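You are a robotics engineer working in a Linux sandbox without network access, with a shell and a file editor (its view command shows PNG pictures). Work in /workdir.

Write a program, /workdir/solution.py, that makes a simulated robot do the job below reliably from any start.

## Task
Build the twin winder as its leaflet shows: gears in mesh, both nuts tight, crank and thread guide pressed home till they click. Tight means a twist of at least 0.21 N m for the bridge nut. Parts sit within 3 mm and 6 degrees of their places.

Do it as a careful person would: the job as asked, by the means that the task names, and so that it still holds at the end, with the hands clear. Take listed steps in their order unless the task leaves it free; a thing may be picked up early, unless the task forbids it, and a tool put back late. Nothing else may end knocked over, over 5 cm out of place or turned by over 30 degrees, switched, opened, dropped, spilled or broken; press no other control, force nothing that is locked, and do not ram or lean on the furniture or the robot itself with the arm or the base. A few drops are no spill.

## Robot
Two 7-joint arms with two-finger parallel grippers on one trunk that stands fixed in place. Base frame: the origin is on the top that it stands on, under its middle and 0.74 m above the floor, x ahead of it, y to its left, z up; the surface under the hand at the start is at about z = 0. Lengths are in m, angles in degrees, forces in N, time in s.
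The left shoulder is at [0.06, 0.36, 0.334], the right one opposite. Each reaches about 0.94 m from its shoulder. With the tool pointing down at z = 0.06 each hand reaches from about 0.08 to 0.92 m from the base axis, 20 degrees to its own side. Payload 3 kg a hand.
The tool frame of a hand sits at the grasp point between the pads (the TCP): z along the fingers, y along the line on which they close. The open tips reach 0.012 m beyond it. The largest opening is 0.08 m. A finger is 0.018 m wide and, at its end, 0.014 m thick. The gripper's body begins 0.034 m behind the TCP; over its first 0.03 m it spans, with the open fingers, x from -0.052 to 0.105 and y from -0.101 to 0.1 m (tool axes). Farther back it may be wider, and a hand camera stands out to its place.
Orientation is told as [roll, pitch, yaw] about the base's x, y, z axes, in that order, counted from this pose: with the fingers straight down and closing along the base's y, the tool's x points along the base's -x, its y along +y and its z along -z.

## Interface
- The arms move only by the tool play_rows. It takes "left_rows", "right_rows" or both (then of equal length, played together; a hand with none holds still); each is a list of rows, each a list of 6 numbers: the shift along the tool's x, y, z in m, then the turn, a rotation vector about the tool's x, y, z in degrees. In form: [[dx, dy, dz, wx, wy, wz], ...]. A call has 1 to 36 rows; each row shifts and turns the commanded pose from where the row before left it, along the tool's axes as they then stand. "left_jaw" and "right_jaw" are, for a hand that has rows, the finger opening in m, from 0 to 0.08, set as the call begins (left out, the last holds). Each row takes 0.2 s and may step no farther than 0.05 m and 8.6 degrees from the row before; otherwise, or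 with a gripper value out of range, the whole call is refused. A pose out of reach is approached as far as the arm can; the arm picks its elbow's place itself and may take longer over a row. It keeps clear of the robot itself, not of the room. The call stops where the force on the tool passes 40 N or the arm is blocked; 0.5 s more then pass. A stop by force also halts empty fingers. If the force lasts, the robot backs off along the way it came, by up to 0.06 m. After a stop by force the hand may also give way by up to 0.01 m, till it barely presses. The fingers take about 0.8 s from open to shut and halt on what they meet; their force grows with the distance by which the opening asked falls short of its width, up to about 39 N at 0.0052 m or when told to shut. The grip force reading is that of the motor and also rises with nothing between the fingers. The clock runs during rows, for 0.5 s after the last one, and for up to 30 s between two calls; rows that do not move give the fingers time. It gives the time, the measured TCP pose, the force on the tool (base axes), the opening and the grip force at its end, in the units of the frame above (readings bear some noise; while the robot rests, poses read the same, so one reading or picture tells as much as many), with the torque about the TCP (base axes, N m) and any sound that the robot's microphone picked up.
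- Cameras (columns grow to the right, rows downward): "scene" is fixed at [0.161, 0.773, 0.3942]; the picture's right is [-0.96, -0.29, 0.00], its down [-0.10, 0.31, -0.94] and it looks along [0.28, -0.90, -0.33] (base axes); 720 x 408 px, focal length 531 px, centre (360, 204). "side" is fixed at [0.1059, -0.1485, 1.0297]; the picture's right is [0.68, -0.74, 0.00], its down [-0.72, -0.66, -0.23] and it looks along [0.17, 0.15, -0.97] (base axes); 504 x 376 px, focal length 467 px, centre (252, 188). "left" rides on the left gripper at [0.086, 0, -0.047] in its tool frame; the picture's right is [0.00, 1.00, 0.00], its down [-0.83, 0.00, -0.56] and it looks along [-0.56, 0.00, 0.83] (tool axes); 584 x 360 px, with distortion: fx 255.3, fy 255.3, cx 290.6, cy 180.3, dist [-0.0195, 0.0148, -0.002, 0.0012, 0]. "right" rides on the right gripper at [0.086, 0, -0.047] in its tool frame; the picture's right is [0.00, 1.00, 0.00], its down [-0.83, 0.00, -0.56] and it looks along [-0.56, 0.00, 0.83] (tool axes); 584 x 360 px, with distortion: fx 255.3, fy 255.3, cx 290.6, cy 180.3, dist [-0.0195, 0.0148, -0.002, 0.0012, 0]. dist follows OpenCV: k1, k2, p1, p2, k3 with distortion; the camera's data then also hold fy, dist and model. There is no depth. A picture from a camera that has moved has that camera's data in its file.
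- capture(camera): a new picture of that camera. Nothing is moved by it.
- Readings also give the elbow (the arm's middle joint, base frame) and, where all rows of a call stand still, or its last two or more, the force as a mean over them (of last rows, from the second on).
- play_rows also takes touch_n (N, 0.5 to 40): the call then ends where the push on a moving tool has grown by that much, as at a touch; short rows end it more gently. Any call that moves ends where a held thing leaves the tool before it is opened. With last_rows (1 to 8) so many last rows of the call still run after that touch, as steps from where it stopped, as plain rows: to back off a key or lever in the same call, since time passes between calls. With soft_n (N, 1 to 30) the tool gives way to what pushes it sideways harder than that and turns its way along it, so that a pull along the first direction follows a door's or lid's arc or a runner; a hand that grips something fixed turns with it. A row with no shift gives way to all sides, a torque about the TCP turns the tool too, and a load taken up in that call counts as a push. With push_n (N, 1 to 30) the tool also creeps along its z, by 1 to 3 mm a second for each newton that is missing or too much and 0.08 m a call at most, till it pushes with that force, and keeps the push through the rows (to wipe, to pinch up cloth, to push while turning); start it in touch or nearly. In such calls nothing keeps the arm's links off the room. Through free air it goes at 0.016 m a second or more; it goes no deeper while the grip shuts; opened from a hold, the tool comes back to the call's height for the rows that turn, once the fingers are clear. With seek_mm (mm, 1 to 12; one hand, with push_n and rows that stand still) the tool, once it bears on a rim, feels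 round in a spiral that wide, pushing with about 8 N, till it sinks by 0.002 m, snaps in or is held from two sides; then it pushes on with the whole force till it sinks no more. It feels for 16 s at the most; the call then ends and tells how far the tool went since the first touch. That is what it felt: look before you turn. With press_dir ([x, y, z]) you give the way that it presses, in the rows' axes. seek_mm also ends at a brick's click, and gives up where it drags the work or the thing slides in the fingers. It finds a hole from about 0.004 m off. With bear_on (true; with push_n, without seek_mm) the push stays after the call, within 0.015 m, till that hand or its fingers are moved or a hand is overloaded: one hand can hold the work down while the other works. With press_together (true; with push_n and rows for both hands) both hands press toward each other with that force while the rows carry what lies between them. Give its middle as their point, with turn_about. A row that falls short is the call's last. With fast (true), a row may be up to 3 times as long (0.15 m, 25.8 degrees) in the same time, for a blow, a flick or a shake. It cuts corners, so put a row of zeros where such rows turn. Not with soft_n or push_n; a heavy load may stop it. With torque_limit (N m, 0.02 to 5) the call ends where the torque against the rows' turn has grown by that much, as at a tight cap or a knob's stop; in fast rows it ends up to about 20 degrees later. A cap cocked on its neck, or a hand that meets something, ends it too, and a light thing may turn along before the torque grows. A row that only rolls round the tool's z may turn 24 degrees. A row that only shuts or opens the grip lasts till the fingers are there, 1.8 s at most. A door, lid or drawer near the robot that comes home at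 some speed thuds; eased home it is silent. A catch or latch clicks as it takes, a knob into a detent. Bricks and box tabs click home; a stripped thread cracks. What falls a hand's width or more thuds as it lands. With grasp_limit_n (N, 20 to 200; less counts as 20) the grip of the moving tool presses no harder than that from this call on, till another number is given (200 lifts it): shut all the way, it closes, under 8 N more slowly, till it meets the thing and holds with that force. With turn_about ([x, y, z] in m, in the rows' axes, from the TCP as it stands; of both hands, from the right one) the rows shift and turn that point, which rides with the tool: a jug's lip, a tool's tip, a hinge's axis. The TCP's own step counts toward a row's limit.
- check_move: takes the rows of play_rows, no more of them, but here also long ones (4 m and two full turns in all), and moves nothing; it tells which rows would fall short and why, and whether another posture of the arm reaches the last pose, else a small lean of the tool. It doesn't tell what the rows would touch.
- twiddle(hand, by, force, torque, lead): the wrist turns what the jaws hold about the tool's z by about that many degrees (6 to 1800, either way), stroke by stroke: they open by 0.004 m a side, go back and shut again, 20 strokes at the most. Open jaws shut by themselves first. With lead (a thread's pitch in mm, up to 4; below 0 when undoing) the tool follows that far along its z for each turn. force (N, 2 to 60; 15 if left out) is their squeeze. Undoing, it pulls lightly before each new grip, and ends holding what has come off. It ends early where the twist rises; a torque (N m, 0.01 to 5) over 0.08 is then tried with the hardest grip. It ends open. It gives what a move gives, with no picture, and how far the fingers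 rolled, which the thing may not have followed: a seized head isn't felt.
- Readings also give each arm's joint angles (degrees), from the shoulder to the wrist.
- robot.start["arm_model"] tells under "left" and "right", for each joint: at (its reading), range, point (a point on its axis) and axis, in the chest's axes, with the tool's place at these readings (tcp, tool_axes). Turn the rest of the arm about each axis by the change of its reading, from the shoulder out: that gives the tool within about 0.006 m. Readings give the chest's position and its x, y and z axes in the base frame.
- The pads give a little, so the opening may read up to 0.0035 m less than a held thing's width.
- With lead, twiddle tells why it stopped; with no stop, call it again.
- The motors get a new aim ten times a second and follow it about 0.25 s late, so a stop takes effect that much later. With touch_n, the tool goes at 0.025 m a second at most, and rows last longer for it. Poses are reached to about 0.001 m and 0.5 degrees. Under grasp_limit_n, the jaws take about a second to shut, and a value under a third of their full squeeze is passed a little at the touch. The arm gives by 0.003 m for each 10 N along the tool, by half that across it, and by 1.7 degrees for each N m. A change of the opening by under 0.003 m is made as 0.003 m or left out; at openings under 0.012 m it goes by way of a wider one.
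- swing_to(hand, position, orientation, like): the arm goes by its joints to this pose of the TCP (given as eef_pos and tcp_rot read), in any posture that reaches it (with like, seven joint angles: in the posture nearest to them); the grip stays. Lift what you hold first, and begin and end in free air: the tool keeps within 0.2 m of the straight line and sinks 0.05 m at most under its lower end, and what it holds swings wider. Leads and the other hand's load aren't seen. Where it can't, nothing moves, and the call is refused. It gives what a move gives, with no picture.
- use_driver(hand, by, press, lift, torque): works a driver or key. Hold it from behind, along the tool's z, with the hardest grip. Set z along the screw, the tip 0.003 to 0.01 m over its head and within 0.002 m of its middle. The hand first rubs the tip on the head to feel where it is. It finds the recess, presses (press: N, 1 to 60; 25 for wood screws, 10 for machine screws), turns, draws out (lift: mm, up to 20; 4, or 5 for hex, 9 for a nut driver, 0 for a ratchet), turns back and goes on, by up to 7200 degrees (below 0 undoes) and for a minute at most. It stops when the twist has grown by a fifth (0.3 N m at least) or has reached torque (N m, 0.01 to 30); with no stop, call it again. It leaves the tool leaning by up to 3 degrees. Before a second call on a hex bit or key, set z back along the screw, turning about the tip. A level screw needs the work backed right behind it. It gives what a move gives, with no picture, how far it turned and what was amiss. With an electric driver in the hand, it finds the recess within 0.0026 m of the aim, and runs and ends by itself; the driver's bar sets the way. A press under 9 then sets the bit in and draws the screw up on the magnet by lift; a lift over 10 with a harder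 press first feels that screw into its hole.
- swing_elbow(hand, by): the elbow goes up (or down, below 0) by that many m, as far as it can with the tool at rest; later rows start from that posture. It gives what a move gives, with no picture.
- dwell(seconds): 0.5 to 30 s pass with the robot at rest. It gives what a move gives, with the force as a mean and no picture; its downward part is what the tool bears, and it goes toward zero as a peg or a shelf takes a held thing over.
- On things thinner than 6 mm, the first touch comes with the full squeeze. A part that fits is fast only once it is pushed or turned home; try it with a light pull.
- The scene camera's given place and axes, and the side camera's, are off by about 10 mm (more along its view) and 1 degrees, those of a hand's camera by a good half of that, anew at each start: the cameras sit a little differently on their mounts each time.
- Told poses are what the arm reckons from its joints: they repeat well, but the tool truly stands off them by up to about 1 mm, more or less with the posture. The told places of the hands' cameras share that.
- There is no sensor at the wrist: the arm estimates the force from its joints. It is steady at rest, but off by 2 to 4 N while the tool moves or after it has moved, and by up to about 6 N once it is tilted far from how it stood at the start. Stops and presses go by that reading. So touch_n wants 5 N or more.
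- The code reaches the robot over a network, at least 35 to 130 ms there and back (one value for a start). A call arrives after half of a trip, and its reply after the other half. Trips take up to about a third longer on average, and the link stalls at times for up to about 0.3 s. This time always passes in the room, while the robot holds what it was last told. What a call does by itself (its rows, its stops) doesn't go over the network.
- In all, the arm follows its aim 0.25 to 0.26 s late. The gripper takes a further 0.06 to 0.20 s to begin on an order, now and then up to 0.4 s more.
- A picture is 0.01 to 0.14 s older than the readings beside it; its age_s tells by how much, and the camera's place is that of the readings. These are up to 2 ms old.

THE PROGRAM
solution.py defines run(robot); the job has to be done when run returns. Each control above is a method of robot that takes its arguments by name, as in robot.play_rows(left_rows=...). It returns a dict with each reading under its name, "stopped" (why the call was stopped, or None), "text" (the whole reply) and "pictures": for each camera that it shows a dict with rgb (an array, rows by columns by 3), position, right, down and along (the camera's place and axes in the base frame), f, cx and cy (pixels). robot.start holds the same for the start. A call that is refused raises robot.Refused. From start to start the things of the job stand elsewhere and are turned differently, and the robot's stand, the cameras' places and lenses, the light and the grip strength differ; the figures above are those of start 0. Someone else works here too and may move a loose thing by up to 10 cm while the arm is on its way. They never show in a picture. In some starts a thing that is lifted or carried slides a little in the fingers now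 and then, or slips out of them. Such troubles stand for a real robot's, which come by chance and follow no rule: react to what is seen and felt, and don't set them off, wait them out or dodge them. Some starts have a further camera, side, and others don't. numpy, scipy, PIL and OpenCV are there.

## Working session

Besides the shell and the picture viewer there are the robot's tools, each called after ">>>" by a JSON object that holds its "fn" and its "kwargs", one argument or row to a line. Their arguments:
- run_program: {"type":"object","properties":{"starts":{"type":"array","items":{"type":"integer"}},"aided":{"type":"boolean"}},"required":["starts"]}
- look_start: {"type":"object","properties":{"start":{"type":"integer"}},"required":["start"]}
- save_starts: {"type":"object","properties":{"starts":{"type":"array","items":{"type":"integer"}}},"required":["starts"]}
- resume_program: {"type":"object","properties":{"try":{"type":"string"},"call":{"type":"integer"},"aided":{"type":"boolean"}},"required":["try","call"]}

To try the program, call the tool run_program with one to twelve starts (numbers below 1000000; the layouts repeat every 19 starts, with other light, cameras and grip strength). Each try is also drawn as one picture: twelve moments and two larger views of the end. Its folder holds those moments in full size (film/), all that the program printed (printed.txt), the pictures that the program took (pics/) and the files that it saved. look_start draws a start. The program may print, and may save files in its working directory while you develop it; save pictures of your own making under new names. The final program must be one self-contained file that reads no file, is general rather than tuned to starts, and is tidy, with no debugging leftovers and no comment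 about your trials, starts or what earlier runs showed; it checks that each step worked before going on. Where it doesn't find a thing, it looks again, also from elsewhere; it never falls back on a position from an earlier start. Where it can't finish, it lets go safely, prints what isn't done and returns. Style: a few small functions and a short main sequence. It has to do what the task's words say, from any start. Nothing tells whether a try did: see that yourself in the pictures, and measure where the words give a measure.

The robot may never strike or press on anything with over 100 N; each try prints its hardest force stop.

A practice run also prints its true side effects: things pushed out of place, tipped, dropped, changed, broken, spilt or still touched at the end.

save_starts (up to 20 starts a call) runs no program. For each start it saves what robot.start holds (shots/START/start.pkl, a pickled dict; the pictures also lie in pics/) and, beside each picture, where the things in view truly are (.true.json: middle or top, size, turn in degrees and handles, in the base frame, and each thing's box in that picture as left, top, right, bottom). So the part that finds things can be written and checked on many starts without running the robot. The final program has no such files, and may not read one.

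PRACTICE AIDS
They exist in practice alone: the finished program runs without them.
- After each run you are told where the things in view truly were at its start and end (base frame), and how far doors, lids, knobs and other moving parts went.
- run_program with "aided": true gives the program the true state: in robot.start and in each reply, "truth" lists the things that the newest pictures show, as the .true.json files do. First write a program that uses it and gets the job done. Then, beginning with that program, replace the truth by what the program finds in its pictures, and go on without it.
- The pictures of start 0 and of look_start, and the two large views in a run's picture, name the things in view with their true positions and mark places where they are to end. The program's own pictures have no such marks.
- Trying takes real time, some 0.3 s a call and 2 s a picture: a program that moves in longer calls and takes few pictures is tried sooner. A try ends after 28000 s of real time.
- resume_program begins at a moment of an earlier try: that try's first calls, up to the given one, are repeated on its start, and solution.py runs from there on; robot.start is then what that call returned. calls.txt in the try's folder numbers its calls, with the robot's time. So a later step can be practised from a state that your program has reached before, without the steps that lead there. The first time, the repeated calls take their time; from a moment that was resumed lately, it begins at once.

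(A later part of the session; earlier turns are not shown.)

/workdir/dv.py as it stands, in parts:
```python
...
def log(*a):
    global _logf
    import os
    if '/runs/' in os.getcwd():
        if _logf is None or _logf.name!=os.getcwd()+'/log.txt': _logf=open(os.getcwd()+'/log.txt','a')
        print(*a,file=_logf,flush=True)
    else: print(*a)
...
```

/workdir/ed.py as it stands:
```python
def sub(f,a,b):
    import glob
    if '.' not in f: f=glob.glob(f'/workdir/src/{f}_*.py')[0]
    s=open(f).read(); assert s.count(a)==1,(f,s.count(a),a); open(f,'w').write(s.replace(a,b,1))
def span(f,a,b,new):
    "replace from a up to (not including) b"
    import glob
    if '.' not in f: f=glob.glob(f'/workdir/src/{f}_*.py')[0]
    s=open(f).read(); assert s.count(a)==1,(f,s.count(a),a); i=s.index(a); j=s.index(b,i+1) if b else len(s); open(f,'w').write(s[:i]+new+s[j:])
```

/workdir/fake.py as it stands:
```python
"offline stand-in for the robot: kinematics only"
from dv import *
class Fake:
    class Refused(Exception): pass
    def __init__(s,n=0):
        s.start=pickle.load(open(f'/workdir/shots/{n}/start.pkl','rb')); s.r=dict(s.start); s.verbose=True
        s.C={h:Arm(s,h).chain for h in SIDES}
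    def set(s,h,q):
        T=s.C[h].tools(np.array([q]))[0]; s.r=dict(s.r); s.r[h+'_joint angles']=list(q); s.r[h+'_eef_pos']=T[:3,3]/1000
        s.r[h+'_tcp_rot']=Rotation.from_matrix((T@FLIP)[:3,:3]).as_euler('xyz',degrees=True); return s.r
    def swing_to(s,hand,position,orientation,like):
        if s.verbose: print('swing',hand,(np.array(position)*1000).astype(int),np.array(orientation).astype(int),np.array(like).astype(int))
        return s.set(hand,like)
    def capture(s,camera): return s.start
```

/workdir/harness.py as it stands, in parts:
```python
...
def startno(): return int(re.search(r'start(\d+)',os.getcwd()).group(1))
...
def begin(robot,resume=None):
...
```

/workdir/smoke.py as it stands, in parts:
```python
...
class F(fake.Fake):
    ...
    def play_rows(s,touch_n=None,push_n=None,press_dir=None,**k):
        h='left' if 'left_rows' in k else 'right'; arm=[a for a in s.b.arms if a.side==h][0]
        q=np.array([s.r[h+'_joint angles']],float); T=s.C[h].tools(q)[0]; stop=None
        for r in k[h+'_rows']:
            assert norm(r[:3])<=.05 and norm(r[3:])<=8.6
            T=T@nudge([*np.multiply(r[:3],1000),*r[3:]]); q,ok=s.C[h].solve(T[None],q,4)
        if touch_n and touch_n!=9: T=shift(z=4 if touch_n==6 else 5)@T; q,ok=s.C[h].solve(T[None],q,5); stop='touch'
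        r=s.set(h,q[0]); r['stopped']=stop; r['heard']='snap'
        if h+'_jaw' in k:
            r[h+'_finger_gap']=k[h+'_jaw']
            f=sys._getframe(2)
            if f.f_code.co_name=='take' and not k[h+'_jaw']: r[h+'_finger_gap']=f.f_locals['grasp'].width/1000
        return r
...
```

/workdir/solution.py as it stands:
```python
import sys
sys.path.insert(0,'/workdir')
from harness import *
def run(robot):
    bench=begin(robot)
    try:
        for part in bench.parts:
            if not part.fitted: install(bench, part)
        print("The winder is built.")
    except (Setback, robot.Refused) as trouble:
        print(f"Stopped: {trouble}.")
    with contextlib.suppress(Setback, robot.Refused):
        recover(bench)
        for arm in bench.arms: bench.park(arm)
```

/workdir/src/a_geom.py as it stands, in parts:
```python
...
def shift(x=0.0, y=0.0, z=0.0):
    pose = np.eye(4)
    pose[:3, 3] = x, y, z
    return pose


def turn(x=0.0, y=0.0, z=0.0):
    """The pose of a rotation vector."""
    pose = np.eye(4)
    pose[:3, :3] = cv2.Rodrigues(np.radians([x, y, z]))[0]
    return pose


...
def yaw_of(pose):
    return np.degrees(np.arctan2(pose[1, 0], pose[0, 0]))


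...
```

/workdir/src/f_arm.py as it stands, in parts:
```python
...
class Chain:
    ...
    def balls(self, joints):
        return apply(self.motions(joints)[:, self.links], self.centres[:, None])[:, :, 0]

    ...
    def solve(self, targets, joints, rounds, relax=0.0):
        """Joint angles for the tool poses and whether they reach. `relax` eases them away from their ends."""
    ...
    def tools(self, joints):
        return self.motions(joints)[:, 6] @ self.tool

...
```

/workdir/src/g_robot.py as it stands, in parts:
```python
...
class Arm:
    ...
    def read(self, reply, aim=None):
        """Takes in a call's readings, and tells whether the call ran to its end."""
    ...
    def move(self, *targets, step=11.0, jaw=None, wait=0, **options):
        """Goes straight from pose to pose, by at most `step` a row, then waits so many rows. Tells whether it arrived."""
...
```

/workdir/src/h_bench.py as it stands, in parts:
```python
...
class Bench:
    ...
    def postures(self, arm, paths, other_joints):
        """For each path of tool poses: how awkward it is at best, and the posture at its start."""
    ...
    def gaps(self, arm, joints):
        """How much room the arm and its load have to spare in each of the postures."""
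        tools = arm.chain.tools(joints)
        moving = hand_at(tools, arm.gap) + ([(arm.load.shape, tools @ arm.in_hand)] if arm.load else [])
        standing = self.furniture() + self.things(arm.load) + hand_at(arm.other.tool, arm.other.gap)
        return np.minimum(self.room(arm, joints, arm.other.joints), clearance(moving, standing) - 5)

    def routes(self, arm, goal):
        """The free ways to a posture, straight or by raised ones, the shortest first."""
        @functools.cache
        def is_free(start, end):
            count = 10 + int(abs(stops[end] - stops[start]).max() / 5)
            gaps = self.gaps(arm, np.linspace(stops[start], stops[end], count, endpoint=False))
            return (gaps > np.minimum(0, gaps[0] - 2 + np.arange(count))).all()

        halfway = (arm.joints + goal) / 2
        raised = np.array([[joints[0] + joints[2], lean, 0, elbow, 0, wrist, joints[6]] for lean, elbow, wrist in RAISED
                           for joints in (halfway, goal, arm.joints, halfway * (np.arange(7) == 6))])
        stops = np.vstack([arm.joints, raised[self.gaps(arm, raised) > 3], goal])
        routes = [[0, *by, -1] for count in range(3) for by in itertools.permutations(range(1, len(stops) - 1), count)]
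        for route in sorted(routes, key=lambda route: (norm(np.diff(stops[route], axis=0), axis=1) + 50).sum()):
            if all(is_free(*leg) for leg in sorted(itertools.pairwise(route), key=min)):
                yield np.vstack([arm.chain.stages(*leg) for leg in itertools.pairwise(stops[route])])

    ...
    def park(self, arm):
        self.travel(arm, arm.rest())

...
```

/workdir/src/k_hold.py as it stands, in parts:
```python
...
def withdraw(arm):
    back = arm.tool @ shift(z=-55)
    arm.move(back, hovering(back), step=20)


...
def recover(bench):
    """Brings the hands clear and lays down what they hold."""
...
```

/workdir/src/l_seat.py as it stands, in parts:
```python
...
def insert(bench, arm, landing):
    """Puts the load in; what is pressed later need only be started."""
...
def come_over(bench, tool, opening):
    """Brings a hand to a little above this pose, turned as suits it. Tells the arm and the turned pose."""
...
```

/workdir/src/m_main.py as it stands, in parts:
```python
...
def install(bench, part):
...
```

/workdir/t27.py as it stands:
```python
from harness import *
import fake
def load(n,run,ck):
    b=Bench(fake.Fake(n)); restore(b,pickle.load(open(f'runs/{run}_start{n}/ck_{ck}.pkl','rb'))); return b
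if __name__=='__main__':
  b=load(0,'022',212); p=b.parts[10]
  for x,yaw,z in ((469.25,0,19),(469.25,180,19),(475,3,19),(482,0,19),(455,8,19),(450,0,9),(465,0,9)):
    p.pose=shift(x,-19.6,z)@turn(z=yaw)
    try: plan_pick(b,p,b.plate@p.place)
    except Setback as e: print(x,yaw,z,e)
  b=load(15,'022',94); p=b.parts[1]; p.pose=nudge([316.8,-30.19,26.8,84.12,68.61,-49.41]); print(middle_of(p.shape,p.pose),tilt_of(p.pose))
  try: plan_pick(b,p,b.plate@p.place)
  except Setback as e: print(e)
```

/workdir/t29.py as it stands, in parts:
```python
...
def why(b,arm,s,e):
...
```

```bash
cd /workdir && sed -i 's/shift(z=4 if touch_n==6 else 5)/shift(z=4 if touch_n==6 else 5 if touch_n==5 else 18)/' smoke.py; export OMP_NUM_THREADS=1 OPENBLAS_NUM_THREADS=1; time python smoke.py 0 5 17 2>&1 | tail -30 | cut -c1-170
```

```text
## 0
plan spindle gear [180. 215.  19.] 107 air 0 5.5 right slant 27 135 at [-4.  1. 12.] 40 [ 67  23   4 109  27  60  51]
plan guide [ 335. -324.   14.] 83 air 0 5.1 left slant 14 97 at [-8. -0. 21.] 24 [ 36  58  53  73 -59  77 -60]
plan green reel [ 312. -436.   17.] 89 air 0 5.8 right slant 38 127 at [-2. -0.  8.] 45 [-22 -18 -14 164  28  61  32]
plan green bobbin [ 186. -315.    7.] 33 mat 0 24.6 left slant 28 28 at [-10.   1.  15.] 39 [ 29  45  51 101  -8  42 -95]
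plan crank [ 457. -317.   19.] 88 air 0 6.2 right slant 12 89 at [31.  8. 14.] 41 [  2   1   0 140   2  50  15]
NOWAY right 0 [  2.   0.  -0. 142.   2.  50.  16.] [ -59.   75.   81.  153.  -50.   25. -116.] [-70.  -8.   0. 143.   0.  50.   0.]
NOWAY right 0 [  2.   0.  -0. 142.   2.  50.  16.] [ -59.   75.   81.  153.  -50.   25. -116.] [-70.  -8.   0. 143.   0.  50.   0.]
NOWAY right 0 [  2.   0.  -0. 142.   2.  50.  16.] [ -59.   75.   81.  153.  -50.   25. -116.] [-70.  -8.   0. 143.   0.  50.   0.]
Setback: the right arm found no way.
plan crank [353. 290.  19.] 90 air 0 5.3 right slant 0 90 at [32.  6. 14.] 41 [ 52  37  19  90 -14  54  46]
122 swings
## 5
missing big gear
plan spacer [ 165. -453.    9.] 0 seat 0 14.2 right slant 52 52 at [ 1. -2. 32.] 32 [-46 -13 -12 163   8  81   8]
plan guide [ 442. -516.   11.] 86 air 0 3.9 right slant 3 89 at [-6.  1.  1.] 24 [-20  -6   0 152  -6  35 -65]
plan red reel [ 214. -421.    9.] 0 seat 0 9.7 right slant 37 37 at [ 1. -1. 40.] 45 [  88   54 -108  163   40   92  -31]
plan green reel [ 266. -540.   17.] 89 air 0 4.4 right slant 30 119 at [-3. -0.  9.] 45 [-51 -17  -2 162  23  59  28]
plan crank [ 359. -471.   19.] 91 air 0 8.4 right slant 20 112 at [14.  8. 10.] 61 [ -18  -17  -11  162   15   50 -149]
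103 swings
## 17
plan guide [ 308. -267.   15.] 85 air 0 4.2 left slant 2 82 at [-6. -0. 22.] 17 [65 34  0 92  2 54 56]
plan green reel [ 205. -396.   16.] 89 air 0 8.2 left slant 22 90 at [-8. -1. 24.] 62 [ 39  65  58  66 -30  71 -86]
plan crank [ 453. -222.   18.] 88 air 0 5.1 left slant 10 89 at [31.  8. 14.] 41 [  62   30   -2   99  -11   47 -103]
111 swings
real	2m7.417s
user	2m1.806s
sys	0m6.367s
```

```bash
cd /workdir && cat > t32.py <<'E'
from t29 import *
b=load(0,'025',92)
s,g=np.array([2,0,0,142,2,50,16.]),np.array([-59,75,81,153,-50,25,-116.])
for a,q in zip(b.arms,([-70,-8,0,143,0,50,0],s)): a.read(b.robot.set(a.side,np.array(q,float)))
a=b.arms[1]; print(why(b,a,s,g)); J=np.linspace(s,g,11); print(b.gaps(a,J)); print(a.chain.tools(J)[:,:3,3].round().T); print(a.chain.balls(g[None])[0].round())
E
python t32.py | sed 's/np.float64//g; s/np.int64//g'
```

```text
([('hand', 'TABLE', (-41.0), 12), ('hand', 'MAT', (-4.0), 14), ('hand', 'HOLDERS', (-7.0), 17), ('hand', 'PLATE', (-16.0), 14), ('hand', None, (1.0), 16), ('hand', None, (-5.0), 17), ('hand', None, (-4.0), 17), ('hand', None, (-6.0), 14), ('hand', None, (-0.0), 13), ('hand', None, (-11.0), 12), ('hand', None, (-16.0), 12), ('hand', None, (-5.0), 12), ('hand', None, (-11.0), 8)], 227, 191)
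[  7.     7.     7.    -9.32 -26.77 -44.43 -36.52  -9.38   0.34   7.     7.  ]
[[ 487.  463.  432.  397.  363.  332.  309.  298.  299.  313.  336.]
 [-341. -333. -317. -291. -254. -208. -155. -102.  -54.  -18.   -1.]
 [ 177.  119.   67.   26.   -2.  -14.   -6.   21.   69.  134.  214.]]
[[   0. -396.  334.]
 [  60. -360.  334.]
 [ 120. -324.  334.]
 [  60. -360.  234.]
 [ 115. -452.  363.]
 [ 155. -517.  383.]
 [ 194. -582.  403.]
 [ 289. -599.  351.]
 [ 289. -566.  456.]
 [ 369. -524.  385.]
 [ 365. -451.  362.]
 [ 334. -372.  361.]
 [ 299. -282.  359.]
 [ 291. -200.  337.]
 [ 352. -213.  287.]
 [ 414. -185.  355.]
 [ 390. -129.  312.]]
```

```bash
cd /workdir && cat > /tmp/e2.py <<'E'
from ed import *
span('h',"        halfway = (arm.joints + goal) / 2","        stops = np.vstack",'''        straight = np.linspace(arm.joints, goal, 5)
        tools = arm.chain.tools(straight)
        tools[:, 2, 3] = 330
        raised = np.r_[arm.chain.solve(tools, straight, 6)[0],
                       [[joints[0] + joints[2], lean, 0, elbow, 0, wrist, joints[6]] for lean, elbow, wrist in RAISED
                        for joints in (*straight[::2], straight[2] * (np.arange(7) == 6))]]
''')
E
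PYTHONPATH=. python /tmp/e2.py; cat > t33.py <<'E'
from t27 import *
# random postures as the planner gives them: how often is there no route?
rng=np.random.default_rng(0); b=load(0,'025',92); b.robot.verbose=False
for a in b.arms: a.told_error=np.eye(4)
for a in b.arms:
    a.other.read(b.robot.set(a.other.side,np.r_[-70*a.other.outward,REST[1:]]))
    T=[shift(rng.uniform(120,520),rng.uniform(-450,400),175)@turn(z=rng.uniform(0,360))@turn(y=rng.uniform(-50,50))@FLIP for _ in range(40)]
    T+=[shift(340,0,215)@turn(z=rng.uniform(-25,25))@turn(x=-a.outward*rng.uniform(30,90))@turn(z=rng.uniform(0,360))@FLIP for _ in range(25)]
    T=np.array(T); c,J=b.postures(a,T[:,None],a.other.joints); J=J[(c<12)&(b.gaps(a,J)>-4)]
    J=np.r_[J,[np.r_[-x*a.outward,REST[1:]] for x in (70,100,130,158)]]
    bad=0; L=[]; t=time.time()
    for _ in range(150):
        i,j=rng.integers(len(J),size=2); a.read(b.robot.set(a.side,J[i])); r=next(b.routes(a,J[j]),None)
        if r is None: bad+=1; print(J[i].round(),J[j].round(),b.gaps(a,J[[i,j]]))
        else: L.append(len(r))
    print(a.side,len(J),bad,np.bincount(L),time.time()-t)
E
export OMP_NUM_THREADS=1 OPENBLAS_NUM_THREADS=1; python t33.py
```

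```text
[  72.  -39. -112.  153. -155.  -29.   51.] [ -60.   77.   76.  155.  -58.   15. -125.] [ 7.   -3.68]
[ -61.   83.   78.  154.   22.   20. -186.] [ 36.   0.  -1. 149. -14.  19.  33.] [7.   4.15]
[ -19.   21.   62.  128.  -30.   53. -193.] [ 30.   5.  -1. 147.  87.  76. -69.] [ 7.   -3.84]
[  1. -21.   1. 165.  11.  67.  11.] [ -61.   83.   77.  156.    2.   17. -145.] [7. 6.]
[  -6.   20.   49.  124.  -24.   52. -193.] [ 30.   5.  -1. 147.  87.  76. -69.] [ 7.   -3.84]
[ -60.   77.   76.  155.  -58.   15. -125.] [ -60.   77.   76.  155.  -58.   15. -125.] [-3.68 -3.68]
[ -6.  55.  72. 112. -44.  55. -61.] [ -60.   77.   76.  155.  -58.   15. -125.] [ 7.   -3.68]
[ -61.   83.   78.  154.   22.   20. -186.] [ -60.   77.   76.  155.  -58.   15. -125.] [ 7.   -3.68]
[  -6.   20.   49.  124.  -24.   52. -193.] [ 30.   5.  -1. 147.  87.  76. -69.] [ 7.   -3.84]
[ -61.   83.   78.  154.   22.   20. -186.] [ -60.   77.   76.  155.  -58.   15. -125.] [ 7.   -3.68]
[ -61.   83.   78.  154.   22.   20. -186.] [ -60.   77.   76.  155.  -58.   15. -125.] [ 7.   -3.68]
[ -60.   77.   76.  155.  -58.   15. -125.] [ -7.  71.  74.  94. -24.  86.  72.] [-3.68  7.  ]
[ -60.   77.   76.  155.  -58.   15. -125.] [  5. -13.  -2. 164. -53.  19. -89.] [-3.68  7.  ]
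[  5. -13.  -2. 164. -53.  19. -89.] [ -60.   77.   76.  155.  -58.   15. -125.] [ 7.   -3.68]
[-70.  -8.   0. 143.   0.  50.   0.] [ -60.   77.   76.  155.  -58.   15. -125.] [ 7.   -3.68]
[  -6.   20.   49.  124.  -24.   52. -193.] [ 30.   5.  -1. 147.  87.  76. -69.] [ 7.   -3.84]
[ -19.   21.   62.  128.  -30.   53. -193.] [ 30.   5.  -1. 147.  87.  76. -69.] [ 7.   -3.84]
[ -61.   83.   78.  154.   22.   20. -186.] [115. -53. -87. 149. -59.  52. -38.] [7. 7.]
[ 55. -77. -78. 167. -77.  76.  24.] [ -60.   77.   76.  155.  -58.   15. -125.] [ 7.   -3.68]
[ -6.  55.  72. 112. -44.  55. -61.] [ -60.   77.   76.  155.  -58.   15. -125.] [ 7.   -3.68]
[ -7.  71.  74.  94. -24.  86.  72.] [ -60.   77.   76.  155.  -58.   15. -125.] [ 7.   -3.68]
[ -60.   77.   76.  155.  -58.   15. -125.] [ -61.   83.   77.  156.    2.   17. -145.] [-3.68  6.  ]
[ -61.   83.   78.  154.   22.   20. -186.] [  1. -21.   1. 165.  11.  67.  11.] [7. 7.]
left 18 23 [ 0 31 47 24 14 11] 8.905838012695312
[130.  -8.   0. 143.   0.  50.   0.] [  31.   61.   52.   83.  -45.   28. -191.] [-7.67  7.  ]
[130.  -8.   0. 143.   0.  50.   0.] [  72.  -13.  -17.  164.  -60.   13. -103.] [-7.67  7.  ]
[130.  -8.   0. 143.   0.  50.   0.] [  52.   -9.    3.  153.   83.   17. -170.] [-7.67  7.  ]
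[ 48. -23. -32. 167. -31.  31.  68.] [130.  -8.   0. 143.   0.  50.   0.] [ 7.   -7.67]
[158.  -8.   0. 143.   0.  50.   0.] [108.  28. -82. 144. -10.  31.  97.] [7. 7.]
[158.  -8.   0. 143.   0.  50.   0.] [ 48. -23. -32. 167. -31.  31.  68.] [7. 7.]
[ 39.  51.  27.  82.  43.  16. -82.] [100.  -8.   0. 143.   0.  50.   0.] [  7.   -81.94]
[ 44.  -8.   1. 152.  87.  39.  -0.] [100.  -8.   0. 143.   0.  50.   0.] [  7.   -81.94]
[ 48. -23. -32. 167. -31.  31.  68.] [ -61.   88.   73.  150. -152.   14.  -63.] [7. 7.]
[158.  -8.   0. 143.   0.  50.   0.] [ 36. -15.  -1. 162.  -8.  35. -67.] [7. 7.]
[ 57.   2.  -2. 141. -20.  42. -58.] [130.  -8.   0. 143.   0.  50.   0.] [ 7.   -7.67]
[-64. -42.  63. 164.  50.  90.  -1.] [100.  -8.   0. 143.   0.  50.   0.] [  7.   -81.94]
[158.  -8.   0. 143.   0.  50.   0.] [ 48.  22.  -0. 113.  -4.  45. -78.] [7. 7.]
[  50.   45.   17.  100.  -17.  -10. -183.] [130.  -8.   0. 143.   0.  50.   0.] [ 7.   -7.67]
[ 42.  18.   1. 124. -65.  22. -84.] [158.  -8.   0. 143.   0.  50.   0.] [7. 7.]
[ -57.   60.   87.  153. -138.   24.   -6.] [158.  -8.   0. 143.   0.  50.   0.] [7. 7.]
[158.  -8.   0. 143.   0.  50.   0.] [ 36.  -3.  -0. 154. 103.  59.  53.] [7. 7.]
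[130.  -8.   0. 143.   0.  50.   0.] [ 36. -15.  -1. 162.  -8.  35. -67.] [-7.67  7.  ]
[  33.   16.    2.  121.   18.   63. -148.] [158.  -8.   0. 143.   0.  50.   0.] [7. 7.]
right 59 19 [ 0 93 17  6  6  9] 9.921488046646118
```

```bash
cd /workdir && sed -i 's/-70\*a.other.outward/-70/; s/-x\*a.outward/-x/' t33.py; export OMP_NUM_THREADS=1 OPENBLAS_NUM_THREADS=1; python t33.py
```

```text
left 51 0 [ 0 70 51 12  7  8  1  1] 8.972376823425293
[ 48. -23. -32. 167. -31.  31.  68.] [ -61.   88.   73.  150. -152.   14.  -63.] [7. 7.]
right 59 1 [ 0 86 33 11 10  9] 8.120270729064941
```

```bash
cd /workdir && cat > s_dev.py <<'E'
import sys
sys.path.insert(0,'/workdir')
from harness import *
_t=dv.tighten
def tt(bench,seat):
    ok=_t(bench,seat)
    if ok and startno() in (19,26,27,30) and (inv(bench.plate)@seat)[1,3]<0:
        arm,tool=come_over(bench, seat @ shift(z=19) @ FLIP, 42)
        arm.move(tool@turn(z=3),step=3); arm.move(tool,step=.5)
        def series(n,d):
            o=[]
            for i in range(n):
                arm.move(arm.aim@turn(z=d),wait=2); o.append((round(float(yaw_of(inv(tool)@arm.tool)),1),arm.reply[arm.side+'_wrist_torque'][2]))
            log('TORQUE',o)
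        series(3,-.3); arm.move(arm.aim,jaw=0,wait=2); series(12,-.3); series(6,-2); series(24,.7)
        arm.move(arm.aim,jaw=42,wait=2); series(3,.5); withdraw(arm)
        ok=_t(bench,seat)
    return ok
dv.tighten=tt
def run(robot):
    bench=begin(robot)
    try:
        for part in bench.parts:
            if not part.fitted: install(bench, part)
        print("The winder is built.")
    except (Setback, robot.Refused) as trouble:
        print(f"Stopped: {trouble}.")
    with contextlib.suppress(Setback, robot.Refused):
        recover(bench)
        for arm in bench.arms: bench.park(arm)
E
cp s_dev.py solution.py
```

```text
(no output)
```

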